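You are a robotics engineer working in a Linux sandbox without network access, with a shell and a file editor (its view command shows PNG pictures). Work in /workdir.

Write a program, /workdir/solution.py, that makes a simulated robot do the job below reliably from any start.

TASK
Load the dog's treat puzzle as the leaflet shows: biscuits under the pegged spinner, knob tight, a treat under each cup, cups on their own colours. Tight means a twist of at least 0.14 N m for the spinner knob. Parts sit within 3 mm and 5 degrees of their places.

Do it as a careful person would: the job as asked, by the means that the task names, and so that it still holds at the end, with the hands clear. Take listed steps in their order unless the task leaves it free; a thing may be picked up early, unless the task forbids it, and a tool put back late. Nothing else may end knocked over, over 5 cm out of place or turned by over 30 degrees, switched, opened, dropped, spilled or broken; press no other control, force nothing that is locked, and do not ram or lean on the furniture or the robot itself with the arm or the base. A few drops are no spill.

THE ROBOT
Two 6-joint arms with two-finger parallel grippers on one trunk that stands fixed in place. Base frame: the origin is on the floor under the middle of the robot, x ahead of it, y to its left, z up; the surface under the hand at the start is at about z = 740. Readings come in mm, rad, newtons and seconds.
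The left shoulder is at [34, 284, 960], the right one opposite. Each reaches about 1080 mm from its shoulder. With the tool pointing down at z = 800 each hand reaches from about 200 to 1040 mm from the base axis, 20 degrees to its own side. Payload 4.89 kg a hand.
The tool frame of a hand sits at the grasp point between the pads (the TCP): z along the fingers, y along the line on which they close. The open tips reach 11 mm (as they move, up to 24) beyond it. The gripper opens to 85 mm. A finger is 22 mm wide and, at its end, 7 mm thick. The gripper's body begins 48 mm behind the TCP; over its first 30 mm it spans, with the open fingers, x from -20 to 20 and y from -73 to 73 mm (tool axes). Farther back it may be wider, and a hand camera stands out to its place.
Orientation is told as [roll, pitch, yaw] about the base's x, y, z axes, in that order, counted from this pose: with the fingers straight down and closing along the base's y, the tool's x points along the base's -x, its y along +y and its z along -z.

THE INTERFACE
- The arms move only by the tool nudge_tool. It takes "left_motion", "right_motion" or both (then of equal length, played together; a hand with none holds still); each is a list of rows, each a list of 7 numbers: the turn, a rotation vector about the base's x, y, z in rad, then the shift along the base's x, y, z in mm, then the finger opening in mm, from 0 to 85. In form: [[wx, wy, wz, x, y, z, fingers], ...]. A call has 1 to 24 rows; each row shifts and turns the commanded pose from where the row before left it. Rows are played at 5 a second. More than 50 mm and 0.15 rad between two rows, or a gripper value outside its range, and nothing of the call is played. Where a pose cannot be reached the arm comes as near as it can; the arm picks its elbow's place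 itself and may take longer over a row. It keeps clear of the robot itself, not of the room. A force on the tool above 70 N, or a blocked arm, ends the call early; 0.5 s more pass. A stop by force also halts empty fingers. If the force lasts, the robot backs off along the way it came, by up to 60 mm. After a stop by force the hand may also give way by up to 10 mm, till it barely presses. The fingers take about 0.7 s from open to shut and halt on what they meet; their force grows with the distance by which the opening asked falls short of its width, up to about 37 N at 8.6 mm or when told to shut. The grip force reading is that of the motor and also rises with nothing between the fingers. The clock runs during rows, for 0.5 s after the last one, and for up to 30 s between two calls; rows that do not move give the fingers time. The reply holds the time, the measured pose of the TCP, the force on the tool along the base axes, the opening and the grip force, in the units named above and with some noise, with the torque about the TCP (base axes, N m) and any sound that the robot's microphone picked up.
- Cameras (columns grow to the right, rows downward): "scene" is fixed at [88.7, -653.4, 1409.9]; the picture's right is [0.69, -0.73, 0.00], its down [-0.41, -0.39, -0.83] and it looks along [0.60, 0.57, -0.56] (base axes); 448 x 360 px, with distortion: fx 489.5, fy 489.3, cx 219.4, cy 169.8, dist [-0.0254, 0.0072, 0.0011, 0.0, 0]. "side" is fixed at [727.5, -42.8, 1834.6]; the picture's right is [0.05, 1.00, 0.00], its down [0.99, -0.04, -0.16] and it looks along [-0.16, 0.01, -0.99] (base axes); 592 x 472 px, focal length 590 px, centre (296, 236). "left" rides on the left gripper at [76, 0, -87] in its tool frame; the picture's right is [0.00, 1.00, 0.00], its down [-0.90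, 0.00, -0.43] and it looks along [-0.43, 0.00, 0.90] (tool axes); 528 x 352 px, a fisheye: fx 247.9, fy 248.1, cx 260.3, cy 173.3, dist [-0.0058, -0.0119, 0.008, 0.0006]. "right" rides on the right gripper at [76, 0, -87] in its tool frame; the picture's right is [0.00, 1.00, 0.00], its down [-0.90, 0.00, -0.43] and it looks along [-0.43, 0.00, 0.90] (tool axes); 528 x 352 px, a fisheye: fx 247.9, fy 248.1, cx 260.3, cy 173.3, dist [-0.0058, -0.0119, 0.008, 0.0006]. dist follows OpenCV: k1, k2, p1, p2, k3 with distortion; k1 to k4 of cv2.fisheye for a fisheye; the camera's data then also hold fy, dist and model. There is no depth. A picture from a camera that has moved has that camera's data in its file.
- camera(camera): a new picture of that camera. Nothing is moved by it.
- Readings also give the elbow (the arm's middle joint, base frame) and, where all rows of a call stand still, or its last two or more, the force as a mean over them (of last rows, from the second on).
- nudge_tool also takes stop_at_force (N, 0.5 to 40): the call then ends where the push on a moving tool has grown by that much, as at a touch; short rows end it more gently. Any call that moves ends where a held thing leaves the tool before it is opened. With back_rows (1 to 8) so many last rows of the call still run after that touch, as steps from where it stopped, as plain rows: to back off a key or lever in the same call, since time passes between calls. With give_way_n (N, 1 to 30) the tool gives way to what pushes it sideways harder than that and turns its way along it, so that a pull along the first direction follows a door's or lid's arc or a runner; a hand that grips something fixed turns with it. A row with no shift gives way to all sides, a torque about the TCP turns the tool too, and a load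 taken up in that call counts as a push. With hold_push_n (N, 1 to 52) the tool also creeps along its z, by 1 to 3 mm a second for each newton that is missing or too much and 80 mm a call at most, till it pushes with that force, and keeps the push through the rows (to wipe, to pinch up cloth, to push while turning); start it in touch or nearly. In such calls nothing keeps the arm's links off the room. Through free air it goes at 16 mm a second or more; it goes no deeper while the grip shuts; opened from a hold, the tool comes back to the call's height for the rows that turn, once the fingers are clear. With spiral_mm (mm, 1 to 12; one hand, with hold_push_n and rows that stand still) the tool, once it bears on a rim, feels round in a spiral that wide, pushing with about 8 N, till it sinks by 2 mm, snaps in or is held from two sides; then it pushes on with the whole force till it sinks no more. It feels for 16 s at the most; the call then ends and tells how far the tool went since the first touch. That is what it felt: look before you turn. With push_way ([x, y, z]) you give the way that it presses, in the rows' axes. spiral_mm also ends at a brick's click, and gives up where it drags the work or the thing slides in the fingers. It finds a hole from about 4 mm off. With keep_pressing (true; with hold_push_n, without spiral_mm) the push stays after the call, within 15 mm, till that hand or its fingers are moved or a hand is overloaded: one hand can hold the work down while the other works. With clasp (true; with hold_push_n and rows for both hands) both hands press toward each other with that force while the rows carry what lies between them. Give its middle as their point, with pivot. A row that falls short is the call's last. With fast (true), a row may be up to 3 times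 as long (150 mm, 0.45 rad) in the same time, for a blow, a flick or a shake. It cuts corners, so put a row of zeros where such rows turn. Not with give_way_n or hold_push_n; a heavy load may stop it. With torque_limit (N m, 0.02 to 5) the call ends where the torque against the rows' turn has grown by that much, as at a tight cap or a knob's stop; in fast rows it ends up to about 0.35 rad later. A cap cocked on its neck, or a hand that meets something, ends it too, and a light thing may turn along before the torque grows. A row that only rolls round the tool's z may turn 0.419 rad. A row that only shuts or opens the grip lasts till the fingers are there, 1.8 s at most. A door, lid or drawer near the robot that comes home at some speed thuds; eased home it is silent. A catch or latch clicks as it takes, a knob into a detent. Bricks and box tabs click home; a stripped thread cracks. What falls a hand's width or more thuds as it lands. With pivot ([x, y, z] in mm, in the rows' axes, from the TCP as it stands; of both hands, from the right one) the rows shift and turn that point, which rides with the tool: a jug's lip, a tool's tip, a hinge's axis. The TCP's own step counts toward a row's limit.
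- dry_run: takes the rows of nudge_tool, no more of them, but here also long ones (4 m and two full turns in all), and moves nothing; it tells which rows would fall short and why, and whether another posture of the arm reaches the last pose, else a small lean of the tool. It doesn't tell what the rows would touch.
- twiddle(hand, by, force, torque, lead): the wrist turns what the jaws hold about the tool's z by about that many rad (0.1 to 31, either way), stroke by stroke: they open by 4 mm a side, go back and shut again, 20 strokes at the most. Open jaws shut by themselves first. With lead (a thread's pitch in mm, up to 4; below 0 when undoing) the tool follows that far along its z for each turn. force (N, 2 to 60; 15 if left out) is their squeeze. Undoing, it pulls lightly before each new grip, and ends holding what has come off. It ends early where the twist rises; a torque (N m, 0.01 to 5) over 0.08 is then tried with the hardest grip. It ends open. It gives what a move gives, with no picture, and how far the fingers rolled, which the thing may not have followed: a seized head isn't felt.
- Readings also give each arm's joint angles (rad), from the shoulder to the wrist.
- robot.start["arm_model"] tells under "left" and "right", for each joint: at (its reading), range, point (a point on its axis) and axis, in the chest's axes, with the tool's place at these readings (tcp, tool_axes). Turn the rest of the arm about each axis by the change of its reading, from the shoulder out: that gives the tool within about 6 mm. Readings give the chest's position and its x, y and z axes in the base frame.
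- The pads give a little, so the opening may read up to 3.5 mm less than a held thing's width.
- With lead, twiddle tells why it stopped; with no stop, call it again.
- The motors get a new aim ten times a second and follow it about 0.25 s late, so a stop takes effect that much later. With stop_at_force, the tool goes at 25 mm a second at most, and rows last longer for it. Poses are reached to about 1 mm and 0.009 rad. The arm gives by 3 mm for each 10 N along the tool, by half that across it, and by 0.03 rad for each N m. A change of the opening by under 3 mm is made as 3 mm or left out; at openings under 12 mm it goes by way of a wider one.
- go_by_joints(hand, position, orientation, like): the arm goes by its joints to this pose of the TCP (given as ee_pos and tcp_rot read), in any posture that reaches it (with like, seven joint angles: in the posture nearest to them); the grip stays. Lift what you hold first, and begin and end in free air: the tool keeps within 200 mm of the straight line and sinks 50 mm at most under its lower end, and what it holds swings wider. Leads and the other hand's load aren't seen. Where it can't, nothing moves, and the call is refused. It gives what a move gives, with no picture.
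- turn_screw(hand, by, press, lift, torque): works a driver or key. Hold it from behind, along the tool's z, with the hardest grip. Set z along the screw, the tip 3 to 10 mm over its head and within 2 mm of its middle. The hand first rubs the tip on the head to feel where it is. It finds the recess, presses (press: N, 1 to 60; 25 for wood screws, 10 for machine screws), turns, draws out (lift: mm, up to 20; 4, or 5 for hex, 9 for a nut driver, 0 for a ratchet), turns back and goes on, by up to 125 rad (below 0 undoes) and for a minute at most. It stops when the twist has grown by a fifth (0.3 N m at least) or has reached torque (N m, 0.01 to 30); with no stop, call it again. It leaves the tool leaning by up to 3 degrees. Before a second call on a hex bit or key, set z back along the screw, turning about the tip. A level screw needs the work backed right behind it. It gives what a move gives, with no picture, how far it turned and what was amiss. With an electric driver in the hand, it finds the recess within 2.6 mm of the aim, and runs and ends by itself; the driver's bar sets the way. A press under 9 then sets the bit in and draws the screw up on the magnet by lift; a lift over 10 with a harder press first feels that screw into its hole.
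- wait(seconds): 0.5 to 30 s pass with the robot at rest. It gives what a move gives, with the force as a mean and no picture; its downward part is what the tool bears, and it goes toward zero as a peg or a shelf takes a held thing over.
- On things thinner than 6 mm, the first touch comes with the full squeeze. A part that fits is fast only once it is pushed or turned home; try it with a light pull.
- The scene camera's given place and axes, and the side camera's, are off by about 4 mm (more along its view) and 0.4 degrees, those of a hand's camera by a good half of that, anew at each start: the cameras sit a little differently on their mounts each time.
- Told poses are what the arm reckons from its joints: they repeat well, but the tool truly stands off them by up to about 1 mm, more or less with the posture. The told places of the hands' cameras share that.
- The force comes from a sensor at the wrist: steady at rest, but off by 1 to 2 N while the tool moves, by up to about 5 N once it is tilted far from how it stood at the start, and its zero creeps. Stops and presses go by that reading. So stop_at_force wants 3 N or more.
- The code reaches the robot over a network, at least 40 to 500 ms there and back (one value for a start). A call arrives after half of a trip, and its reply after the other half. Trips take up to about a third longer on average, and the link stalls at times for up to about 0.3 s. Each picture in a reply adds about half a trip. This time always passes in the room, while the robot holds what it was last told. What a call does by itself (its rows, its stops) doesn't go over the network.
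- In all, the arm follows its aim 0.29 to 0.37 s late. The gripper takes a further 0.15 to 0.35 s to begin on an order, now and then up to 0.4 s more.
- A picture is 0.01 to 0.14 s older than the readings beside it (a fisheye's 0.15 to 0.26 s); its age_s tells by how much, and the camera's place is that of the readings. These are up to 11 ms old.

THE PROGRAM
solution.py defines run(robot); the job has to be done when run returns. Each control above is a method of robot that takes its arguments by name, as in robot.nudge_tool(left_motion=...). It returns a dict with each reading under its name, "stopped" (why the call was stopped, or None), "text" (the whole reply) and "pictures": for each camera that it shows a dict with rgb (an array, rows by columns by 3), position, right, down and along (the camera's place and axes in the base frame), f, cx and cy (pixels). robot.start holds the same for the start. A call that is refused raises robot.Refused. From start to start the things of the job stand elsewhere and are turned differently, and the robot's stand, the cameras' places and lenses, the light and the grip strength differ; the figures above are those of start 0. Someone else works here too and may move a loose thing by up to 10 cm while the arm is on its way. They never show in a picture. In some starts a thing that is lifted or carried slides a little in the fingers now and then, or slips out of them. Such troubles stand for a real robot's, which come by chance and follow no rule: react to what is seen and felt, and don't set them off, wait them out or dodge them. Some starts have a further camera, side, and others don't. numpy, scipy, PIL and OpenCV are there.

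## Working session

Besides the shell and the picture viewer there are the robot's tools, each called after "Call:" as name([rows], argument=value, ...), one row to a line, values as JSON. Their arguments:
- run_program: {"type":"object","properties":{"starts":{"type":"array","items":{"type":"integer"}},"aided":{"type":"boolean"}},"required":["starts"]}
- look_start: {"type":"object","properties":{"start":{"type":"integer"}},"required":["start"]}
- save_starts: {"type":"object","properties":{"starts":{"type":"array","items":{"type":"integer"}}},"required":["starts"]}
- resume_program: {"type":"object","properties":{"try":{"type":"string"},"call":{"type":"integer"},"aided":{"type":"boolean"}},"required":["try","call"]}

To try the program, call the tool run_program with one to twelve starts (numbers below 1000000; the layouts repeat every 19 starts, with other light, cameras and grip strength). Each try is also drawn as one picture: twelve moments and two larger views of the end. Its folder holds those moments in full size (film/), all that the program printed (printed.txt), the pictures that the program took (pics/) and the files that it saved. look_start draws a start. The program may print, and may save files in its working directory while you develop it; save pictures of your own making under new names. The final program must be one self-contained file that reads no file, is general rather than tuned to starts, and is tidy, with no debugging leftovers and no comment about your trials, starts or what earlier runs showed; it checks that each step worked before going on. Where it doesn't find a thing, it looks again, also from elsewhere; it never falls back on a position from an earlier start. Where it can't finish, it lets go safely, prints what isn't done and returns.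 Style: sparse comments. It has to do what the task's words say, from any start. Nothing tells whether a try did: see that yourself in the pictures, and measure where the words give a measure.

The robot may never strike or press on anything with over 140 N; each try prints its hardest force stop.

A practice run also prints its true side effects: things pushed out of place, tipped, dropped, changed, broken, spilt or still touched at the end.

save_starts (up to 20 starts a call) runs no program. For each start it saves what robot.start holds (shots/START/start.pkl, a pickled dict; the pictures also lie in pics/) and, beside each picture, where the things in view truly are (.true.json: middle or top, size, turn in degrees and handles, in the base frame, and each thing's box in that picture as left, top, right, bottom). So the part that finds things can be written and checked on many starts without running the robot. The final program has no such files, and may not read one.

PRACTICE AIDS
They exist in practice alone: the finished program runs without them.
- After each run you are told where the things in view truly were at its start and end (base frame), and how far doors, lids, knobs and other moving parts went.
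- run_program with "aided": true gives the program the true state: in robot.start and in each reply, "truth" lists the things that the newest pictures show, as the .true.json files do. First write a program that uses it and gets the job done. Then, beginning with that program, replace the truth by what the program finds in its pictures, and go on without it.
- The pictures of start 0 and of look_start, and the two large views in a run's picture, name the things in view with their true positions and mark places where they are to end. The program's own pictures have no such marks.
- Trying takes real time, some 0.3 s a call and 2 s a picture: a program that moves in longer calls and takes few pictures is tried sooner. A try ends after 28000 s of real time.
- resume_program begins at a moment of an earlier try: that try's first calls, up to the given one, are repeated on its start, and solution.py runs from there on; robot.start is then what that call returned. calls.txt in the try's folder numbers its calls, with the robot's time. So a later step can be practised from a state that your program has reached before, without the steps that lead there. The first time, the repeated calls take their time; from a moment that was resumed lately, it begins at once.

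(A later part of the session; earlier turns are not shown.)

```bash
cd /workdir/dev; cat parts/a_geom.py parts/b_models.py
```

```text
"""Loads the dog's treat puzzle: biscuits, spinner, knob, peg, treats, cups.

Parts are found with the hand cameras by fitting outline models. Poses are 4x4 matrices in mm.
"""
from functools import lru_cache
from itertools import product

import cv2
import numpy as np
from scipy import ndimage
from scipy.spatial.transform import Rotation

PI = np.pi
UP = np.array([0.0, 0.0, 1.0])
HANDS = ("left", "right")


class Trouble(Exception):
    """A step did not work, but may be tried again."""


class Hopeless(Exception):
    """The job cannot go on."""


def note(*items):
    print(*(np.round(i, 2) if isinstance(i, (float, np.floating, np.ndarray)) else i for i in items))


# ---------------------------------------------------------------- geometry

def pose(at=(0, 0, 0), turn=(0, 0, 0)):
    T = np.eye(4)
    T[:3, :3] = Rotation.from_rotvec(np.array(turn, float)).as_matrix()
    T[:3, 3] = at
    return T


def shift(x=0.0, y=0.0, z=0.0):
    return pose((x, y, z))


def spin(angle):
    return pose(turn=(0, 0, angle))


def inv(T):
    return np.linalg.inv(T)


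def apply(T, points):
    return np.asarray(points) @ np.swapaxes(T[..., :3, :3], -1, -2) + T[..., None, :3, 3]


def rotvec(T):
    return Rotation.from_matrix(T[:3, :3]).as_rotvec()


def norm(v):
    return np.linalg.norm(v, axis=-1)


def unit(v):
    return v / (norm(v)[..., None] + 1e-12)


def wrap(angle, period=2 * PI):
    return (angle + period / 2) % period - period / 2


def heading(T):
    return np.arctan2(T[1, 0], T[0, 0])


def circle(r, z, x=0.0, y=0.0, n=48, ry=None):
    a = np.arange(n) * 2 * PI / n
    return np.c_[x + r * np.cos(a), y + (ry or r) * np.sin(a), np.full(n, float(z))]


def lathe(profile, x=0.0, y=0.0):
    return np.vstack([circle(r, z, x, y) for r, z in profile])


def oblong(hx, hy, z, x=0.0, corner=0.01):
    a = np.linspace(0, PI / 2, 5)
    return np.vstack([np.c_[x + sx * (hx - corner) + corner * np.cos(a + k * PI / 2),
                            sy * (hy - corner) + corner * np.sin(a + k * PI / 2), np.full(5, float(z))]
                      for k, (sx, sy) in enumerate([(1, 1), (-1, 1), (-1, -1), (1, -1)])])


def lattice(xs, ys, zs):
    return np.array([(x, y, z) for x in xs for y in ys for z in zs], float)


# ---------------------------------------------------------------- models

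class Shape:
    """Convex solids with their colours, and marks (loop, +1 if light or -1 if dark) on faces."""

    def __init__(self, solids, colours, marks=(), step=1.5, slab=False):
        self.solids, self.marks, self.step, self.slab = solids, marks, step, slab
        self.colours = [colours] * len(solids) if isinstance(colours, str) else colours
        self.points = np.vstack(solids)
        self.core = np.ptp(self.points, axis=0).min() / 2


def bone(colour, half, x, y, r, waist, holes=(), step=1.5):
    lobes = [lathe([(r, -half), (r, half - 0.4), (r - 0.4, half)], a * x, b * y) for a in (-1, 1) for b in (-1, 1)]
    marks = [(circle(radius, s * half, at), -1) for at, radius in holes for s in (-1, 1)]
    return Shape(lobes + [lattice([-x, x], [-waist, waist], [-half, half])], colour, marks, step)


def cup(colour):
    return Shape([lathe([(20.9, -18), (20.5, 15.2), (18.3, 18)])], colour, step=2)


def base_shape(collars):
    slab = np.vstack([oblong(140, 88, z, corner=12) for z in (-BASE_HEIGHT, -0.4)])
    rings = [lathe([(16.6, 0), (16.6, 8.7), (15.2, 10)], *at) for at in COLLARS]
    post = [lathe([(7, 0), (7, 14), (6, 15)], POST), lathe([(3.8, 15), (3.8, 25.2), (3, 26)], POST)]
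    marks = [(oblong(13.05, 26, 0, x, 1), -1) for x in WELLS] + [(circle(5.15, 0, PEG_HOLE), -1)]
    return Shape([slab] + rings + post, ["base", *collars, "knob", "knob"], marks, 2.5, slab=True)


# The frames of base and mat lie in the middle of their top faces; the base's x points to the collars.
BASE_HEIGHT = 28.0
POST, PEG_HOLE, WELLS = -40.0, -8.0, (-96.0, 16.0)
COLLARS = [(98.0, 55.0), (98.0, 0.0), (98.0, -55.0)]
MAT_HALF, MAT_THICKNESS, TABLE_HEIGHT = (380.0, 145.0), 8.0, 740.0
HOLDER, LEAFLET_FOOT = (189.4, 95.2, 10.0), 163.0
CUPS = ("blue", "orange", "red")
BONES = ("biscuit", "spinner")
REVERSIBLE = (*BONES, "treat")
COUNTS = {"biscuit": 2, "spinner": 1, "knob": 1, "peg": 1, "treat": 3, "blue": 1, "orange": 1, "red": 1}
SHAPES = {
    "biscuit": bone("biscuit", 8, 16.7, 4.0, 6.15, 6.3, step=1.2),
    "spinner": bone("spinner", 7, 56, 15, 20.9, 18, [(0, 7.3), (-32, 5.15), (32, 5.15)], 2.5),
    "knob": Shape([lathe([(10, -11), (10, -4.5)]), lathe([(14.9, -4.5), (14.9, 9.5), (13.4, 11)])], "knob",
                  [(circle(4.5, -11), -1)]),
    "peg": Shape([lathe([(3.5, -24.5), (4.5, -23.3), (4.5, 2.7)]), lathe([(8, 2.7), (8, 22.5), (6, 24.5)])], "peg"),
    "treat": Shape([lathe([(8.1, -8.5), (10, -6.6), (10, 6.6), (8.1, 8.5)])], "treat", step=1.0),
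    "holder": Shape([lathe([(12, -10), (12, 9), (11, 10)])], "wood", [(circle(5, 10), -1)]),
    "mat": Shape([np.vstack([oblong(*MAT_HALF, z, corner=12) for z in (-MAT_THICKNESS, 0)])], "grey", step=8),
    **{colour: cup(colour) for colour in CUPS},
}
# Least and greatest area that a part shows, in square mm.
SILHOUETTES = {"biscuit": (650, 1150), "spinner": (6000, 9500), "knob": (560, 900), "peg": (200, 640),
               "treat": (310, 450), **{colour: (1350, 2000) for colour in CUPS}}
PAW = [(0, -4.3, 5.8, 5.0)] + [(s * x, y, 2.5, 3.2) for s in (-1, 1) for x, y in ((2.85, 6.4), (7.9, 2.0))]
PAW_GRID = lattice(*[np.linspace(-14, 14, 71)] * 2, [18]).reshape(71, 71, 3)

# Chroma (red-green, green-blue) from pale to deep, and its spread, once the mat is balanced to grey.
COLOURS = {"grey": ((0, 0), (0.001, 0), 0.06), "wood": ((0.04, 0.07), (0.085, 0.11), 0.03),
           "knob": ((0.008, 0.06), (0.032, 0.088), 0.021), "spinner": ((0.035, 0.21), (0.11, 0.32), 0.06),
           "biscuit": ((0.135, 0.12), (0.19, 0.16), 0.03), "treat": ((0.16, 0.058), (0.26, 0.09), 0.03),
           "orange": ((0.23, 0.14), (0.3, 0.21), 0.035), "red": ((0.28, 0.018), (0.46, 0.02), 0.04),
           "blue": ((-0.08, -0.15), (-0.14, -0.24), 0.06), "peg": ((0.095, -0.16), (0.13, -0.24), 0.06),
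           "base": ((-0.14, 0), (-0.3, 0.005), 0.05)}
GLARE = {"orange": (0.11, 0.09), "red": (0.17, 0.01), "blue": (-0.05, -0.1), "knob": (0.006, 0.04)}

DOWN = np.diag([-1.0, 1.0, -1.0, 1.0])
LENS = np.array([76.0, 0.0, -87.0])
OPEN = 85.0


def tip_reach(opening):
    """How far the fingertips stand beyond the TCP."""
    return np.sqrt(57.5 ** 2 - (opening / 2 - 5.5) ** 2) - 33.0


def finger_blocks(opening):
    """Fingers, links and palm as point sets in the tool frame, each spanning a convex block."""
    tip, face = tip_reach(opening), opening / 2

    def block(half, lower, upper):
        rims = [lattice(np.linspace(-half, half, 5), np.linspace(y0, y1, 3), [z]) for y0, y1, z in (lower, upper)]
        return np.linspace(*rims, int(abs(upper[2] - lower[2]) / 6) + 2).reshape(-1, 3)

    side = [block(11, (face, face + 7, tip), (face, face + 15, tip - 36)),
            block(13.5, (face + 1, face + 16, tip - 37), (face + 3, face + 32, tip - 54)),
            block(19.5, (face + 1, face + 32, tip - 46), (6, 62, -85))]
    return side + [b * [1, -1, 1] for b in side] + [block(22, (-36, 36, -70), (-36, 36, -80))]


@lru_cache(None)
def hand_points(least, most):
    """The whole hand with its camera and wrist, swept between two openings."""
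    blocks = finger_blocks(least)[0:4:3] + finger_blocks(most)
    camera = lattice(np.linspace(30, 102, 7), np.linspace(-22, 22, 5), [-76, -100, -130])
    wrist = [circle(46, z, n=16) for z in (-95, -130, -170)] + [circle(65, z, n=16) for z in (-210, -290)]
    return np.vstack([*blocks, camera, *wrist]).astype(np.float32)
```

```bash
cd /workdir/dev; cat parts/c_vision.py
```

```text
# ---------------------------------------------------------------- vision

def chroma(rgb):
    return -np.diff(rgb) / (rgb.sum(-1, keepdims=True) + 10)


def likeness(rgb, colour):
    """0 to 1: how well pixels match a colour, in shade or in glare."""
    pale, deep, spread = map(np.float32, COLOURS[colour])
    if colour in GLARE:
        pale = pale + (np.float32(GLARE[colour]) - pale) * np.clip((rgb.max(-1, keepdims=True) - 215) / 30, 0, 1)
    offset, way = chroma(rgb) - pale, deep - pale
    along = np.clip((offset * way).sum(-1) / (way * way).sum(-1), 0, 1)
    return 0.5 ** (norm(offset - along[..., None] * way) / (spread + 1 / (rgb.sum(-1) + 30))) ** 4


class Camera:
    """What is learnt about a hand camera: its mount's error, its offset from the arm's readings, its colours."""

    def __init__(self):
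        self.mount, self.gain = np.zeros(6), np.ones(3, np.float32)
        self.offset, self.pictures = np.zeros(3), 0


class View:
    """One fisheye picture, with the pixels that the hand's own fingers hide."""

    def __init__(self, picture, camera, tool, opening):
        self.camera = camera
        camera.pictures += 1
        camera.offset += (picture["position"] - apply(tool, [LENS])[0] - camera.offset) / camera.pictures
        self.rgb = np.array(picture["rgb"], np.float32)
        self.rgb += np.maximum(self.rgb - 190, 0) ** 2 / 130  # undoes the squeezing of highlights
        axes = np.array([picture[k] for k in ("right", "down", "along")]).T
        self.told = pose(picture["position"], Rotation.from_matrix(axes).as_rotvec())
        self.focal = np.array([picture["f"], picture["fy"]])
        self.centre = np.array([picture["cx"], picture["cy"]]) + 0.3
        self.lens = [*picture["dist"][::-1], 1]
        rows, columns = np.indices(self.rgb.shape[:2])
        self.blind = (np.hypot(columns - self.centre[0], rows - self.centre[1]) > 255).astype(np.uint8)
        self.blind[:2] = self.blind[-55:] = 1
        self.blind |= self.stencil([apply(tool, block) for block in finger_blocks(opening)], 1 if camera.mount.any() else 9)

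    @property
    def T(self):
        return shift(*-self.camera.offset) @ self.told @ pose(self.camera.mount[:3], self.camera.mount[3:])

    @property
    def eye(self):
        return self.T[:3, 3]

    def pixels(self, Q):
        r = np.hypot(Q[..., 0], Q[..., 1]) + 1e-9
        t = np.arctan2(r, Q[..., 2])
        return self.centre + self.focal * Q[..., :2] * (t * np.polyval(self.lens, t * t) / r)[..., None]

    def project(self, points):
        return self.pixels(apply(inv(self.T), points))

    def ray(self, pixel):
        m = (pixel - self.centre) / self.focal
        t = norm(m)
        for _ in range(4):
            t = norm(m) / np.polyval(self.lens, t * t)
        return self.T[:3, :3] @ np.r_[unit(m) * np.sin(t), np.cos(t)]

    def sample(self, grid):
        grid = grid.astype(np.float32)
        return np.maximum(cv2.remap(self.rgb, grid[..., 0], grid[..., 1], cv2.INTER_CUBIC), 0) * self.camera.gain

    def stencil(self, solids, grow):
        mask = np.zeros(self.rgb.shape[:2], np.uint8)
        for solid in solids:
            cv2.fillConvexPoly(mask, cv2.convexHull(self.project(solid).round().astype(np.int32)), 1)
        return cv2.dilate(mask, np.ones((2 * grow + 1,) * 2, np.uint8))

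    def shows(self, pixels, blind=None):
        blind = self.blind if blind is None else blind
        at = np.clip(pixels.round().astype(int), 0, np.array(blind.shape[::-1]) - 1)
        return blind[at[..., 1], at[..., 0]] == 0

    def blobs(self, colour, scale):
        """Patches of a colour as (ray, solid angle, cut off); scale is the least width in px."""
        rgb = cv2.blur(self.rgb, (2, 2)) * self.camera.gain
        mask = ((likeness(rgb, colour) > 0.5) & (self.blind == 0)).astype(np.uint8)
        kernel = cv2.getStructuringElement(cv2.MORPH_ELLIPSE, (scale, scale))
        if colour in CUPS or colour in ("spinner", "knob"):
            mask = ndimage.binary_fill_holes(cv2.morphologyEx(mask, cv2.MORPH_CLOSE, kernel)).astype(np.uint8)
        count, labels, stats, middles = cv2.connectedComponentsWithStats(cv2.morphologyEx(mask, cv2.MORPH_OPEN, kernel))
        cut = set(labels[cv2.dilate(self.blind, np.ones((5, 5), np.uint8)) > 0])
        return [(self.ray(middles[k] - 0.5), stats[k, 4] / self.focal.prod(), k in cut)
                for k in range(1, count) if stats[k, 4] > 25]


def walk(loop, step):
    """Evenly spaced points along a closed loop, with their directions."""
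    edges = np.roll(loop, -1, 0) - loop
    run = np.r_[0, np.cumsum(norm(edges))]
    n = max(int(run[-1] / step), 16)
    s = (np.arange(n) + 0.5) * run[-1] / n
    k = np.searchsorted(run, s) - 1
    return loop[k] + unit(edges[k]) * (s - run[k])[:, None], unit(edges[k])


def outline(shape, eye):
    """The shape's visible contour points and directions, with the index of their solid or mark."""
    ahead = unit(unit(shape.points - eye).mean(0))
    right = unit(np.cross(ahead, np.eye(3)[np.argmin(abs(ahead))]))
    plane = np.array([right, np.cross(ahead, right)]).T

    def flat(P):
        return (P - eye) @ plane / np.maximum((P - eye) @ ahead, 1)[:, None]

    loops = [s[cv2.convexHull(np.float32(1000 * flat(s)), returnPoints=False)[:, 0]] for s in shape.solids]
    hulls = [flat(loop) for loop in loops]
    solids = len(loops)
    loops += [loop[::-1] if eye[2] > loop[0, 2] else loop for loop, _ in shape.marks]
    points, ways = zip(*[walk(loop, shape.step) for loop in loops])
    part = np.concatenate([np.full(len(p), i) for i, p in enumerate(points)])
    points, ways = np.vstack(points), np.vstack(ways)
    marked = part >= solids
    keep = ~marked | ((eye[2] - points[:, 2]) * np.sign(points[:, 2] + 0.01) > 0.35 * norm(eye - points))
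    keep &= ~(shape.slab & (points[:, 2] < -1))  # a slab's side faces take on the colour of the light
    seen = flat(points)
    for i in range(shape.slab, solids):
        edge = unit(np.roll(hulls[i], -1, 0) - hulls[i])
        inward = np.c_[-edge[:, 1], edge[:, 0]]
        covered = (seen @ inward.T - (hulls[i] * inward).sum(1)).min(1) > -0.005
        keep &= ~(covered & (part != i) & (~marked | shape.slab))
    return points[keep], ways[keep], part[keep]


def find_edges(view, shape, T, reach, blind, ground):
    """Looks across the projected outline for the true edge; gives points, normals, pixels, quality."""
    C = inv(view.T) @ T
    points, ways, part = outline(shape, inv(C)[:3, 3])
    at = view.pixels(apply(C, points))
    way = unit(view.pixels(apply(C, points + 0.1 * ways)) - at)
    normal = np.c_[way[:, 1], -way[:, 0]]
    shown = view.shows(at, blind) & view.shows(at + 2 * normal, blind) & view.shows(at - 2 * normal, blind)
    if ground:
        shown &= ground.depth(apply(T, points)[:, None], (0,))[0] < 4
    points, part, at, normal = points[shown], part[shown], at[shown], normal[shown]
    if not len(at):
        return points, normal, at, np.zeros(0)
    t = np.arange(-reach - 3, reach + 3.1, 0.5)
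    rgb = view.sample(at[:, None] + t[:, None] * normal[:, None])

    def fall(signal):
        total = np.cumsum(signal, 1)
        return ((total[:, 5:-5] - total[:, :-10]) - (total[:, 10:] - total[:, 5:-5])) / 5

    step = np.zeros((len(at), len(t) - 10))
    for i in np.unique(part):
        own = rgb[part == i]
        if i < len(shape.solids):
            step[part == i] = fall(likeness(own, shape.colours[i]))
        else:
            around = likeness(own, shape.colours[0])[:, 10:]
            step[part == i] = np.clip(2.5 * shape.marks[i - len(shape.solids)][1] * fall(np.log(own.sum(-1) + 20)), 0, 1) * around
    t = t[5:-5] + 0.25
    slope = norm(rgb[:, 7:-3] - rgb[:, 4:-6]) + 1e-6
    n = np.arange(len(at))
    k = (np.clip(step, 0, 1) ** 2 * np.sqrt(slope) * np.exp(-0.3 * (t / reach) ** 2))[:, 1:-1].argmax(1) + 1
    quality = np.clip(step[n, k], 0, 1)
    for _ in range(2):
        k = np.clip(k + (slope[n, k + 1] > slope[n, k]) - (slope[n, k - 1] > slope[n, k]), 1, len(t) - 2)
    a, b, c = slope[n, k - 1], slope[n, k], slope[n, k + 1]
    offset = t[k] + np.clip(0.25 * (a - c) / np.minimum(a - 2 * b + c, -1e-6), -0.5, 0.5)
    return points, normal, at + offset[:, None] * normal, np.clip(2.5 * quality - 0.4, 0, 1)


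FREE = (30, 30, 10, 0.4, 0.4, 0.6)
FLAT = (30, 30, 0.02, 2e-4, 2e-4, 0.6)
UPRIGHT = (30, 30, 20, 2e-4, 2e-4, 0.6)
COARSE, FINE = (12, 8, 5, 3, 2, 1.5), (5, 3, 2, 1.5)
MOUNT_SLACK = np.array([3, 3, 3, 0.005, 0.005, 0.005])


def fit(shape, T, views, slack=FREE, reaches=FINE, axes=np.eye(3), covers=(), ground=None, calibrate=False):
    """Moves a shape onto its outlines in the views; returns the pose and the share of outline matched.

    slack limits the shift and turn along the given axes; covers and ground hide parts of the shape.
    With calibrate, the mount of the views' camera is corrected too.
    """
    blinds = [view.blind | view.stencil(covers, 2) if len(covers) else view.blind for view in views]
    start, move, mount = T, np.zeros(6), views[0].camera.mount
    stiff = 1 / np.r_[slack, MOUNT_SLACK if calibrate else []] ** 2
    score = 0.0
    for reach in reaches:
        found = [find_edges(view, shape, T, reach, blind, ground) for view, blind in zip(views, blinds)]
        quality = np.concatenate([edges[3] for edges in found])
        if quality.sum() < 8:
            return T, 0.0
        for _ in range(3):
            J, miss = [], []
            for view, (points, normal, target, _) in zip(views, found):
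                C, P = view.T, apply(T, points)
                Q = apply(inv(C), P)
                here = view.pixels(Q)
                g = ((view.pixels(Q + 0.01 * np.eye(3)[:, None]) - here) * normal).sum(-1).T / 0.01
                world = g @ C[:3, :3].T
                J.append(np.c_[world @ axes, np.cross(P - T[:3, 3], world) @ axes, -g, -np.cross(Q, g)])
                miss.append(((here - target) * normal).sum(1))
            J, miss = np.vstack(J)[:, :len(stiff)], np.concatenate(miss)
            weight = quality / (1 + (miss / (0.35 * reach)) ** 2) / max(0.5 * reach, 1) ** 2
            state = np.r_[move, mount][:len(stiff)]
            change = -np.linalg.solve(J.T * weight @ J + np.diag(stiff), J.T @ (weight * miss) + stiff * state)
            move += change[:6]
            if calibrate:
                mount += change[6:]
            T = pose(start[:3, 3] + axes @ move[:3], axes @ move[3:]) @ shift(*-start[:3, 3]) @ start
        score = float(np.mean(quality * np.exp(-0.5 * (miss / 0.9) ** 2)))
    return T, score


@lru_cache(None)
def paw_print(degrees):
    x, y, _ = apply(spin(-np.radians(degrees)), PAW_GRID[5:-5, 5:-5]).T
    inside = np.max([(1 - np.hypot((x - a) / ra, (y - b) / rb)) * ra for a, b, ra, rb in PAW], 0)
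    return np.float32(np.clip(inside.T + 0.5, 0, 1))


def read_paw(T, views):
    """Turns a cup's pose so that the toes of its paw print point along y; also tells how clear it is."""
    tops = []
    for view in views:
        grid = view.project(apply(T, PAW_GRID))
        if unit(view.eye - T[:3, 3]) @ T[:3, 2] > 0.35 and view.shows(grid[10:-10, 10:-10]).all():
            tops.append(view.sample(grid).min(-1))
    if not tops:
        return T, 0.0

    def match(degrees):
        scores = [cv2.matchTemplate(top, paw_print(degrees % 360), cv2.TM_CCOEFF_NORMED).max() for top in tops]
        return np.mean(sorted(scores)[-2:])

    rough = max(range(0, 360, 8), key=match)
    degrees = max(range(rough - 6, rough + 7), key=match)
    return T @ spin(np.radians(degrees)), match(degrees)


def best_rectangle(views, half, z, value, turns):
    """Pose of the level rectangle with high values inside and low ones around, from a plan view."""
    cell, origin = 4.0, np.array([300.0, -700.0])
    x, y = origin[:, None, None] + cell * np.indices((230, 350))
    total, count = np.zeros(x.shape), np.zeros(x.shape)
    for view in views:
        grid = view.project(np.stack([x, y, 0 * x + z], -1))
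        weight = view.shows(grid) / np.hypot(np.hypot(x - view.eye[0], y - view.eye[1]), 300) ** 4 * 1e10
        total += weight * value(view.sample(grid))
        count += weight
    plan = np.float32(total / (count + 0.02))
    size = np.round(2 * np.array(half[::-1]) / cell).astype(int) | 1
    best = (-np.inf, None)
    for turn in turns:
        M = cv2.getRotationMatrix2D((175, 115), -np.degrees(turn), 1) + [[0, 0, 35], [0, 0, 95]]
        turned = cv2.warpAffine(plan, M, (420, 420))
        inner, outer = (cv2.boxFilter(turned, -1, tuple(map(int, s)), normalize=False) for s in (size, size + 10))
        score = inner / size.prod() - (outer - inner) / ((size + 10).prod() - size.prod())
        row, column = np.unravel_index(score.argmax(), score.shape)
        if score.max() > best[0]:
            at = origin + cell * (cv2.invertAffineTransform(M) @ [column, row, 1])[::-1]
            best = (score.max(), pose((*at, z), (0, 0, turn)))
    return best[1], best[0]


def rests(kind):
    """The ways in which a part can lie on a flat surface."""
    side, over = pose(turn=(PI / 2, 0, 0)), pose(turn=(PI, 0, 0))
    if kind == "spinner":
        return [spin(k * PI / 5) for k in range(5)]
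    if kind == "biscuit":
        return [spin(k * PI / 4) @ T for T in (np.eye(4), side) for k in range(4)]
    if kind == "treat":
        return [np.eye(4)] + [spin(k * PI / 4) @ side for k in range(4)]
    return [np.eye(4), over] + [spin(k * PI / 3) @ side for k in range(6)]


def recognise(kind, at, views, floor):
    """Best pose of a part near a point, out of all the ways it can lie; floor gives surface heights."""
    shape = SHAPES[kind]

    def judged(T, score):
        points = apply(T, shape.points)
        sunk = np.percentile(floor(points) - points[:, 2], 98)
        doubt = 0.03 * np.clip(abs(sunk) - 2, 0, 5) + 0.04 * (abs(T[2, 2]) < 0.7)
        if kind in CUPS:
            T, paw = read_paw(T, views)
            doubt += 0.15 * (paw < 0.7) + 0.1 * (paw < 0.7 and T[2, 2] > 0.7)
        elif kind in ("knob", "peg"):
            doubt += 0.06 * (T[2, 2] < -0.7)
        return T, score - doubt

    tried = []
    for rest in rests(kind):
        tried.append(judged(*fit(shape, shift(*at) @ rest, views, FREE, (10, 6, 3, 2))))
        if tried[-1][1] > 0.8 and kind != "treat":
            break
    tried.sort(key=lambda pair: -pair[1])
    return max((judged(*fit(shape, T, views)) for T, _ in tried[:3]), key=lambda pair: pair[1])
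```

```bash
cd /workdir/dev; cat parts/d_arm.py parts/e_world.py
```

```text
# ---------------------------------------------------------------- arms

def tool_pose(at, yaw, lean=0.0):
    """Fingers down, turned by yaw; a positive lean points them away from the camera's side."""
    return pose(at, (0, 0, yaw)) @ pose(turn=(0, -lean, 0)) @ DOWN


def raised(T, z):
    return shift(z=z - T[2, 3]) @ T


class Arm:
    def __init__(self, job, name):
        self.job, self.name = job, name
        self.side = 1 if name == "left" else -1
        start = job.robot.start
        model = start["arm_model"][name]
        points, across = np.array(model["point"]), np.array(model["axis"][1])
        self.shoulder = points[0] + start["chest position"]
        self.offset = (points[6] - points[0]) @ across
        roll = np.array(model["axis"][6])
        wrist = points[6] + roll * ((points[5] - points[6]) @ roll)
        links = np.diff(np.vstack([points[[1, 3, 4]], wrist, model["tcp"]]), axis=0)
        upper, fore, self.wrist, self.last_link = norm(links - np.outer(links @ across, across))
        self.length = upper + fore
        self.camera = Camera()
        self.opening, self.parked = OPEN, False
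        self.held = self.hold = None

    def read(self, what):
        return np.array(self.job.reading[f"{self.name}_{what}"])

    @property
    def T(self):
        return pose(self.read("ee_pos"), Rotation.from_euler("xyz", self.read("tcp_rot")).as_rotvec()) @ DOWN

    def posture(self, T):
        """Spare reach, direction of the arm's plane and the hand's yaw against that plane."""
        z = T[..., :3, 2]
        w = T[..., :3, 3] - self.last_link * z - self.shoulder
        out = np.arctan2(w[..., 1], w[..., 0]) - np.arcsin(np.clip(self.offset / norm(w[..., :2]), -1, 1))
        across = np.stack([-np.sin(out), np.cos(out), 0 * out], -1)
        spare = self.length - norm(w - self.offset * across - self.wrist * unit(np.cross(z, across)))
        yaw = np.arctan2(-T[..., 1, 0] - T[..., 0, 1], T[..., 1, 1] - T[..., 0, 0])
        return spare, out, wrap(yaw - out)

    def strain(self, T):
        """Cost of holding these tool poses; infinite where the arm cannot."""
        spare, _, yaw = self.posture(T)
        lean = np.arccos(np.clip(-T[..., 2, 2], -1, 1))
        across = np.clip(-self.side * T[..., 1, 3] - 100, 0, None)
        cost = np.clip(30 - spare, 0, None) / 12 + 0.15 * yaw ** 2 + 1.5 * lean ** 2 + across / 100
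        return np.where((spare > 8) & (abs(yaw) < 2.8 - 0.5 * lean) & (lean < 1.25), cost, np.inf)

    def coordinates(self, T):
        _, out, yaw = self.posture(T)
        return np.r_[T[:3, 3], rotvec(T @ DOWN @ spin(-out - yaw)), out + yaw]

    def between(self, start, end, step):
        """Poses on the way from start to end, with the wrist turning the way its stop allows."""
        a, b = self.coordinates(start), self.coordinates(end)
        n = int(np.ceil(max(norm(b[:3] - a[:3]) / step, (norm(b[3:6] - a[3:6]) + abs(b[6] - a[6])) / 0.135, 1)))
        return [pose(c[:3], c[3:6]) @ spin(c[6]) @ DOWN for c in np.linspace(a, b, n + 1)[1:]]

    def within_reach(self, T):
        for _ in range(4):
            spare, out, _ = self.posture(T)
            T = shift(np.cos(out) * min(spare - 5, 0), np.sin(out) * min(spare - 5, 0)) @ T
        return T

    def rows(self, targets, step):
        rows, last = [], self.T
        for target in targets:
            for T in self.between(last, target, step):
                rows.append([*rotvec(T @ inv(last)).tolist(), *(T[:3, 3] - last[:3, 3]).tolist(), self.opening])
                last = T
        return rows

    def play(self, rows, **options):
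        for i in range(0, len(rows), 24):
            stopped = self.job.call("nudge_tool", **{self.name + "_motion": rows[i:i + 24]}, **options)
            if stopped:
                return stopped
        return None

    def pause(self, n=1):
        return [[0, 0, 0, 0, 0, 0, self.opening]] * n

    def go(self, *targets, step=45.0):
        """Moves through free air and checks the arrival."""
        for _ in range(3):
            stopped = self.play(self.rows(targets, step) + self.pause())
            if stopped:
                raise Trouble(f"{self.name} arm: {stopped}")
            miss = inv(targets[-1]) @ self.T
            if norm(miss[:3, 3]) < 3 and norm(rotvec(miss)) < 0.03:
                return
            targets = targets[-1:]
        raise Trouble(f"{self.name} arm fell short")

    def trim(self, target):
        """Takes out what is left of the way to a pose that has nearly been reached."""
        for _ in range(2):
            miss = inv(target) @ self.T
            if norm(miss[:3, 3]) > 0.35 or norm(rotvec(miss)) > 0.008:
                self.play(self.rows([target], 2) + self.pause())

    def feel(self, target, force=4.0, step=2.5):
        """Moves slowly until something is touched; returns the way that is left."""
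        self.play(self.rows([target], step), stop_at_force=force)
        return norm(target[:3, 3] - self.T[:3, 3])

    def fingers(self, opening):
        self.opening = float(np.clip(opening, 0, OPEN))
        self.play(self.pause(3))
        return float(self.read("grip_width"))

    def gripping(self):
        return self.read("grip_width") > self.opening + 2

    def look(self):
        picture = self.job.robot.camera(camera=self.name)["pictures"][self.name]
        return View(picture, self.camera, self.T, float(self.read("grip_width")))

    def view_pose(self, point, yaw, lean, distance, ahead=0.25, side=0.0):
        """Tool pose from which the camera sees the point, clear of the fingers."""
        T = tool_pose((0, 0, 0), self.posture(tool_pose(point, 0))[1] + yaw, lean)
        T[:3, 3] = point - T[:3, :3] @ (LENS + distance * unit(np.array([-np.sin(ahead), side, np.cos(ahead)])))
        return T


# ---------------------------------------------------------------- the scene

class Thing:
    def __init__(self, kind, T, score=1.0):
        self.kind, self.shape, self.T, self.score = kind, SHAPES[kind], T, score
        self.level = False

    @property
    def at(self):
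        return self.T[:3, 3]

    def solids(self):
        return [apply(self.T, solid) for solid in self.shape.solids]


class Slot:
    """A part's place on the base, and the thing that has been put there."""

    def __init__(self, kind, local):
        self.kind, self.local, self.thing = kind, local, None


class Ground:
    """Height map of everything on the table, with three widths of safety margin."""

    CELL, ORIGIN, SIZE = 1.5, np.float32([200, -800]), (800, 1070)

    def __init__(self, table, solids):
        plan = np.full(self.SIZE, table, np.float32)
        for solid in sorted(solids, key=lambda s: s[:, 2].max()):
            corners = np.round((solid[:, 1::-1] - self.ORIGIN[::-1]) / self.CELL).astype(np.int32)
            cv2.fillConvexPoly(plan, cv2.convexHull(corners), float(solid[:, 2].max()))
        self.maps = [plan] + [cv2.dilate(plan, cv2.getStructuringElement(cv2.MORPH_ELLIPSE, (n, n))) for n in (3, 7, 15)]

    def index(self, points):
        cell = np.clip(((points[..., :2] - self.ORIGIN) / self.CELL + 0.5).astype(np.int32), 0, np.array(self.SIZE) - 1)
        return cell[..., 0] * self.SIZE[1] + cell[..., 1]

    def depth(self, points, margins=(1,)):
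        """How far each set of points must rise to be above everything, for each margin."""
        index = self.index(points)
        return [(self.maps[m].ravel()[index] - points[..., 2]).max(-1) for m in margins]


class Scene:
    """Where the mat, the base and the parts were last seen."""

    def __init__(self):
        self.base = self.mat = self.holder = None
        self.base_shape = base_shape(CUPS)
        self.table = TABLE_HEIGHT
        self.things, self.slots = [], []

    def find_fixtures(self, views):
        """Finds the base and the mat, and balances the cameras' colours on the mat."""
        top = self.table + MAT_THICKNESS + BASE_HEIGHT
        base, score = best_rectangle(views, (140, 88), top, lambda c: likeness(c, "base"), np.arange(0, PI, 0.05))
        if score < 0.3:
            raise Trouble("the puzzle base is not in view")
        around = apply(base, np.vstack([walk(oblong(140 + d, 88 + d, -BASE_HEIGHT), 8)[0] for d in (20, 35)]))
        for camera in {view.camera for view in views}:
            rgb = np.vstack([v.sample(v.project(around)[None])[0][v.shows(v.project(around))] for v in views if v.camera is camera])
            rgb = rgb[(norm(chroma(rgb)) < 0.08) & (rgb.min(1) > 30) & (rgb.max(1) < 245)]
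            if len(rgb) > 30:
                camera.gain /= np.median(rgb / rgb.mean(1, keepdims=True), 0)
        self.base = max((fit(self.base_shape, base @ spin(a), views, UPRIGHT, COARSE) for a in (0, PI)), key=lambda p: p[1])[0]
        mat, _ = best_rectangle(views, MAT_HALF, self.base[2, 3] - BASE_HEIGHT, lambda c: 1 - likeness(c, "wood"), np.arange(-PI, 0, 0.02))
        self.mat = mat

    def refine_fixtures(self, views, top):
        self.table = top - BASE_HEIGHT - MAT_THICKNESS
        self.mat = fit(SHAPES["mat"], raised(self.mat, top - BASE_HEIGHT), views, FLAT, COARSE)[0]
        guesses = [self.mat @ spin(a) @ shift(*HOLDER) for a in (0, PI)]
        self.holder = Thing("holder", *max((fit(SHAPES["holder"], T, views, (3, 3) + FLAT[2:]) for T in guesses), key=lambda p: p[1]))

    def lay_out_slots(self, views):
        """The leaflet's steps in order; each cup's place is the collar of its colour."""
        collars = []
        for at in COLLARS:
            ring = apply(self.base, circle(14.5, 9, *at))
            collars.append(max(CUPS, key=lambda c: sum((likeness(v.sample(v.project(ring)[None]), c) * v.shows(v.project(ring))).sum() for v in views)))
        if len(set(collars)) < len(CUPS):
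            raise Trouble("the collars' colours are unclear")
        self.base_shape = base_shape(collars)
        self.slots = ([Slot("biscuit", shift(x, 0, -10) @ spin(PI / 2)) for x in WELLS]
                      + [Slot("spinner", shift(POST, 0, 7)), Slot("knob", shift(POST, 0, 26)), Slot("peg", shift(PEG_HOLE, 0, 11.3))]
                      + [Slot("treat", shift(*at, 8.5)) for at in COLLARS]
                      + [Slot(colour, shift(*at, 18)) for colour, at in zip(collars, COLLARS)])

    def placed(self):
        return [slot.thing for slot in self.slots if slot.thing]

    def move_base(self, T):
        for thing in self.placed():
            thing.T = T @ inv(self.base) @ thing.T
        self.base = T

    def refit_base(self, views, covers=()):
        """Corrects the base's pose from nearby views; false if it is not where it was."""
        covers = [*covers, *(solid for thing in self.placed() for solid in thing.solids())]
        T, score = fit(self.base_shape, self.base, views, (30, 30, 0.5) + FLAT[3:], (8, 4, 2, 1.5), covers=covers)
        note("base", score, (inv(self.base) @ T)[:3, 3], np.degrees(heading(inv(self.base) @ T)))
        if score > 0.55:
            self.move_base(T)
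        return score > 0.55

    def floor(self, points):
        """Height of the table, mat or base under points."""
        on_mat = (abs(apply(inv(self.mat), points)[..., :2]) < MAT_HALF).all(-1)
        on_base = (abs(apply(inv(self.base), points)[..., :2]) < (140, 88)).all(-1)
        return np.where(on_base, self.table + MAT_THICKNESS + BASE_HEIGHT, self.table + MAT_THICKNESS * on_mat)

    def ground(self, without=None):
        solids = [apply(self.mat, SHAPES["mat"].points)] + [apply(raised(self.base, self.table + MAT_THICKNESS + BASE_HEIGHT), s) for s in self.base_shape.solids]
        for thing in self.things + self.placed() + [self.holder]:
            if thing and thing is not without:
                solids += thing.solids()
        for back in range(0, 140, 3):
            solids.append(apply(self.mat, lattice([-290, 290], [LEAFLET_FOOT + back, LEAFLET_FOOT + 210], [2 * back - 5])))
        return Ground(self.table, solids)

    def sightings(self, kind, view):
        """Rays of the patches in a view that could be a loose part of this kind, with their places."""
        least, most = SILHOUETTES[kind]
        found = []
        for ray, solid_angle, cut in view.blobs(kind, 3 if view.eye[2] - self.table > 300 else 5):
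            if ray[2] > -0.45:
                continue
            at = view.eye + ray * (self.table + 20 - view.eye[2]) / ray[2]
            x, y, _ = apply(inv(self.mat), [at])[0]
            area = solid_angle * norm(at - view.eye) ** 2
            in_leaflet = abs(x) < 290 and y > LEAFLET_FOOT + 12
            if in_leaflet or abs(x) > MAT_HALF[0] + 250 or not -MAT_HALF[1] - 80 < y < MAT_HALF[1] + 250:
                continue
            if least * (0.3 if cut else 0.5) < area < 1.6 * most:
                taken = [thing.at for thing in self.placed() if thing.kind == kind] + [self.holder.at]
                if kind == "knob":
                    taken.append(apply(self.base, [(POST, 0, 14)])[0])
                if kind == "biscuit" or kind in CUPS and area < 1.3 * least:
                    taken += list(apply(self.base, [(*collar, 5) for collar in COLLARS]))
                if all(norm(np.cross(point - view.eye, ray)) > 9 for point in taken):
                    found.append((view, ray, at, cut))
        return found

    def candidates(self, kind, views, known):
        """Known parts seen again, and points where another seems to be with the views that show it best."""
        left = sorted((s for view in views for s in self.sightings(kind, view)), key=lambda s: (s[3], norm(s[2] - s[0].eye)))
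        reach = 40 if kind == "spinner" else 14
        again, new = [], []
        for thing in known:
            others = [s for s in left if norm(np.cross(thing.at - s[0].eye, s[1])) > (1.5 * reach if s[3] else 0.6 * reach)]
            again += [thing] * (len(others) < len(left))
            left = others
        while left:
            group, (view, ray, at, cut) = [left[0]], left[0]
            line = view.eye + np.outer((self.table + np.arange(5, 70, 3) - view.eye[2]) / ray[2], ray)
            for other in views:
                gaps = [(norm(np.cross(line - other.eye, s[1])).min(), i) for i, s in enumerate(left) if s[0] is other]
                if other is not view and gaps and min(gaps)[0] < reach:
                    group.append(left[min(gaps)[1]])
            left = [s for s in left if not any(s is member for member in group)]
            across = [(np.eye(3) - np.outer(s[1], s[1])) * (0.1 if s[3] else 1) for s in group]
            at = np.linalg.solve(sum(across) + 0.005 * np.eye(3), sum(A @ s[0].eye for A, s in zip(across, group)) + 0.005 * at)
            showing = sorted((v for v in views if v.shows(v.project(at + circle(6, 0, n=6))).all()), key=lambda v: norm(v.eye - at))
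            if len(showing) > cut:
                new.append((at, showing[:3]))
        return again, new

    def identify(self, kind, at, views):
        T, score = recognise(kind, at, views, self.floor)
        # Where both faces look alike, the top is the upper one, or on a toppled part the outer one.
        x, y, _ = apply(inv(self.mat), [T[:3, 3]])[0] / (*MAT_HALF, 1)
        outward = self.mat[:3, 0] * x if abs(x) > abs(y) else self.mat[:3, 1] * y
        if kind in REVERSIBLE and T[:3, 2] @ (UP + 0.3 * unit(outward)) < 0:
            T = T @ pose(turn=(PI, 0, 0))
        note("  seen", kind, T[:3, 3], T[2, 2], score)
        return Thing(kind, T, score)

    def update(self, views, wanted=None):
        """Brings the list of loose parts up to date with what the views show."""
        seen = []
        for kind in {slot.kind: None for slot in self.slots if not slot.thing}:
            again, new = self.candidates(kind, views, [t for t in self.things if t.kind == kind and t is not wanted])
            seen += again + [self.identify(kind, *candidate) for candidate in new]
        seen = sorted((thing for thing in seen if thing.score > 0.42), key=lambda thing: -thing.score)
        for thing in self.things:
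            ring = thing.at + circle(25, 0, n=8)
            plain = sum(v.shows(v.project(ring)).all() and unit(v.eye - thing.at)[2] > 0.75 for v in views)
            if thing is not wanted and plain < 2:
                seen.append(thing)
        self.things = []
        for thing in seen:
            others = self.things + self.placed() + [self.holder]
            apart = all(norm(thing.at - t.at) > 0.85 * (thing.shape.core + t.shape.core) for t in others)
            if apart and sum(t.kind == thing.kind for t in others) <= COUNTS[thing.kind]:
                self.things.append(thing)

    def settle(self, thing):
        """Sets a part that stands flat on the mat or the table to that surface's known height."""
        floors = self.floor(apply(thing.T, thing.shape.points))
        z = floors.max() - thing.shape.points[:, 2].min()
        if thing.T[2, 2] > np.cos(0.17 if np.ptp(floors) == 0 else 0.06) and abs(thing.at[2] - z) < 3.5:
            thing.T, thing.level = pose((*thing.at[:2], z), (0, 0, heading(thing.T))), True
```

```bash
cd /workdir/dev; cat parts/f_plan.py
```

```text
# ---------------------------------------------------------------- planning

# Where the pads can bear: heading of the grip, width, places along the part, lowest and highest point.
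FLANKS = {"biscuit": [(PI / 2, 45.7, (-4, 4), -8, 8), (0, 20.3, (16.7,), -8, 8), (0, 20.3, (-16.7,), -8, 8)],
          "spinner": [(0, 36, (-8, -4, 0, 4, 8), -7, 7)], "knob": [(0, 29.8, (0,), -4.5, 9.5)],
          "peg": [(0, 16, (0,), 2.7, 22.5)], "treat": [(0, 20, (0,), -6.6, 6.6)],
          **{colour: [(0, 41.4, (0,), -10, 15)] for colour in CUPS}}
LEANS = [0.0, PI] + [s * a for a in (0.15, 0.3, 0.45, 0.6, 0.8, 1.0, 1.3, 1.57, 2.0, 2.4) for s in (-1, 1)]
TURNS = np.array([spin(k * PI / 12) for k in range(24)])
APPROACH_PLAY, RELEASE_PLAY = 13.0, 8.0
# How far a part may fall when it is let go over its place.
DROPS = {"biscuit": 9.5, "treat": 4.5, **{colour: 1.0 for colour in CUPS}}


class Grips:
    """Tool poses in a part's frame: each row is one grip, repeated around the part's axis."""

    def __init__(self, kind, turn, width, places, low, high):
        flank = lattice(places, [0], np.linspace(low, high, 40))
        turns = TURNS[::12] if kind in BONES else TURNS
        rows = []
        for lean, across, depth in product(LEANS, (0, -4, 4), (-4.5, -3, -1.5, 0, 1.5, 3, 5, 7.5)):
            tip = tool_pose(flank.mean(0), 0, lean) @ shift(across, 0, depth)
            x, _, z = apply(inv(tip), flank).T
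            held = (abs(x) < 9.5) & (z < 0)
            bite = min(np.ptp(flank[held, 2]), 1.4 * -z[held].min()) if held.any() else 0
            if bite > 4.2 and (kind != "spinner" or abs(lean) < 0.7):
                cost = 14 / bite + (x[held].mean() / 5) ** 2 + 0.02 * abs(across) + abs(np.mean(places)) / 6
                rows.append((turns @ spin(turn) @ tip @ shift(z=-tip_reach(width)), cost, lean == across == 0))
        self.width = width
        self.poses, self.cost, self.axial = map(np.array, zip(*rows))


@lru_cache(None)
def grips_of(kind):
    return [Grips(kind, *flank) for flank in FLANKS[kind]]


class Move:
    """An arm, its grip on a part, and where the part goes: into a slot or down on the mat."""

    def __init__(self, cost=np.inf, arm=None, width=0.0, grip=None, goal=None, slot=None):
        self.cost, self.arm, self.width, self.grip, self.goal, self.slot = cost, arm, width, grip, goal, slot


class Planner:
    """Chooses views and grips for one part among everything else on the table."""

    def __init__(self, arms, scene, thing=None):
        self.arms, self.scene, self.thing = arms, scene, thing
        self.ground = scene.ground(without=thing)

    def rise(self, poses, points):
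        """How far the hand must rise to be clear, by a tight, a fair and a wide margin."""
        parts = np.array_split(poses.astype(np.float32), len(poses) // 500 + 1)
        return np.hstack([self.ground.depth(apply(part, points), (1, 2, 3)) for part in parts])

    def rate(self, poses, width, play, slack):
        """Each arm's cost for tool poses, where the hand may have to stay up to slack mm higher."""
        flat = poses.reshape(-1, 4, 4)
        cost = np.array([arm.strain(flat) for arm in self.arms]) + 4 * flat[:, 2, 1] ** 2
        able = np.flatnonzero(np.isfinite(cost).any(0))
        if len(able):
            tight, fair, wide = self.rise(flat[able], hand_points(width, width + play))
            rise = np.maximum(tight, min(slack, 0))
            crowding = 1.2 * (fair > rise + 0.5) + 0.3 * (wide > rise + 0.5) + 0.4 * np.maximum(tight, 0)
            cost[:, able] += np.where(tight > slack, np.inf, crowding)
        return cost.reshape(-1, *poses.shape[:-2])

    def best_move(self, take, grips, ends, width, slack, keyed=False):
        """Cheapest pair of a grip (with costs take) and a tool pose in ends that holds it the same way."""
        put = self.rate(ends, width, RELEASE_PLAY, slack)
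        total = take + (put if keyed else put.min(2, keepdims=True))
        a, row, k = np.unravel_index(total.argmin(), total.shape)
        end = ends[row, k if keyed else put[a, row].argmin()]
        return Move(total[a, row, k], self.arms[a], width, grips[row, k], end @ inv(grips[row, k]))

    def free_spots(self, arms):
        """Open places on the mat that the arms reach with the fingers down, best first."""
        mat, radius = self.scene.mat, norm(self.thing.shape.points).max()
        room = cv2.distanceTransform(np.uint8(self.ground.maps[0] < mat[2, 3] + 3), cv2.DIST_L2, 5) * Ground.CELL
        spots = apply(mat, lattice(*(np.linspace(radius + 12 - h, h - radius - 12, int(h / 12)) for h in MAT_HALF), [0]))
        room = room.ravel()[self.ground.index(spots)] - radius
        poses = np.array([tool_pose(spot + 30 * UP, 0) for spot in spots])
        cost = sum(np.minimum(arm.strain(poses), 6) for arm in arms) + norm(spots - self.thing.at) / 250 - np.minimum(room, 65) / 12
        chosen = []
        for k in np.argsort(cost):
            if room[k] > 8 and len(chosen) < 4 and all(norm(spots[k] - other) > 50 for other in chosen):
                chosen.append(spots[k])
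        return chosen

    def relay(self, take, grips, width, arms):
        """Best move that sets the part down in the open: upright, or else on its side."""
        spots = self.free_spots(arms)
        for rest in (np.eye(4), pose(turn=(0, PI / 2, 0)), pose(turn=(0, -PI / 2, 0))):
            rest = shift(z=-apply(rest, self.thing.shape.points)[:, 2].min()) @ rest
            moves = [self.best_move(take, grips, shift(*spot) @ TURNS @ rest @ grips[:, :1], width, 2.0) for spot in spots]
            move = min(moves + [Move()], key=lambda m: m.cost)
            if np.isfinite(move.cost) or abs(self.thing.T[2, 2]) > 0.5 and self.thing.T[2, 2] > 0:
                break
        return move

    def plan(self, slot):
        """The best way to bring the part to its slot, or else to a place where it is easier to take."""
        kind, seat = slot.kind, self.scene.base @ slot.local
        nearest = max(self.arms, key=lambda arm: arm.posture(tool_pose(seat[:3, 3], 0))[0])
        direct, options = [Move()], []
        for grips in grips_of(kind):
            take = self.rate(self.thing.T @ grips.poses, grips.width, APPROACH_PLAY, -1.2) + grips.cost[:, None]
            able = np.isfinite(take).any((0, 2))
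            if able.any():
                options.append((take[:, able], grips.poses[able], grips.width))
            able &= grips.axial | (kind != "knob")
            if able.any():
                poses = grips.poses[able]
                direct.append(self.best_move(take[:, able], poses, seat @ poses, grips.width, DROPS.get(kind, -0.5), kind in CUPS))
        best = min(direct, key=lambda m: m.cost)
        best.slot = slot
        detour = {"peg": 15.0, "biscuit": 7.0}.get(kind, 5.0)
        for take, poses, width in options:
            if take.min() + detour < best.cost:
                move = self.relay(take, poses, width, [self.arms[take.min((1, 2)).argmin()], nearest])
                move.cost += detour
                best = min(best, move, key=lambda m: m.cost)
        if not np.isfinite(best.cost):
            raise Trouble(f"no way to grip the {kind}")
        return best

    def viewpoints(self, point, arms):
        """An arm and two tool poses from which it sees the point well."""
        options = []
        for arm in arms:
            for yaw, lean, ahead in product((0, -0.7, 0.7, -1.4, 1.4, -2.1, 2.1), (0, 0.15, 0.3, 0.45, 0.6), (0, 0.25)):
                pair = np.array([arm.view_pose(point, yaw, lean, 195 + 40 * lean, ahead, side) for side in (-0.42, 0.42)])
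                lift = np.maximum(self.headroom(pair, hand_points(OPEN, OPEN)), 0)
                pair[:, 2, 3] += lift
                rays = unit(apply(pair, [LENS]) - point)
                hidden = self.ground.depth(point + rays * np.arange(10, 120, 4)[:, None], (1,))[0] > 0
                cost = arm.strain(pair).mean() + 3 * hidden.sum() + 6 * (1 - rays[..., 2]).mean() + lift.mean() / 25
                options.append((cost + 0.5 * arm.parked, arm, pair))
        cost, arm, pair = min(options, key=lambda option: option[0])
        if not np.isfinite(cost):
            raise Trouble("that place is out of reach")
        return arm, pair

    def headroom(self, poses, points):
        """How far poses must rise for the points to pass over everything, even a part not yet seen."""
        points = apply(poses, points)
        return np.maximum(self.ground.depth(points, (3,))[0] + 10, self.scene.table + 66 - points[..., 2].min(-1))
```

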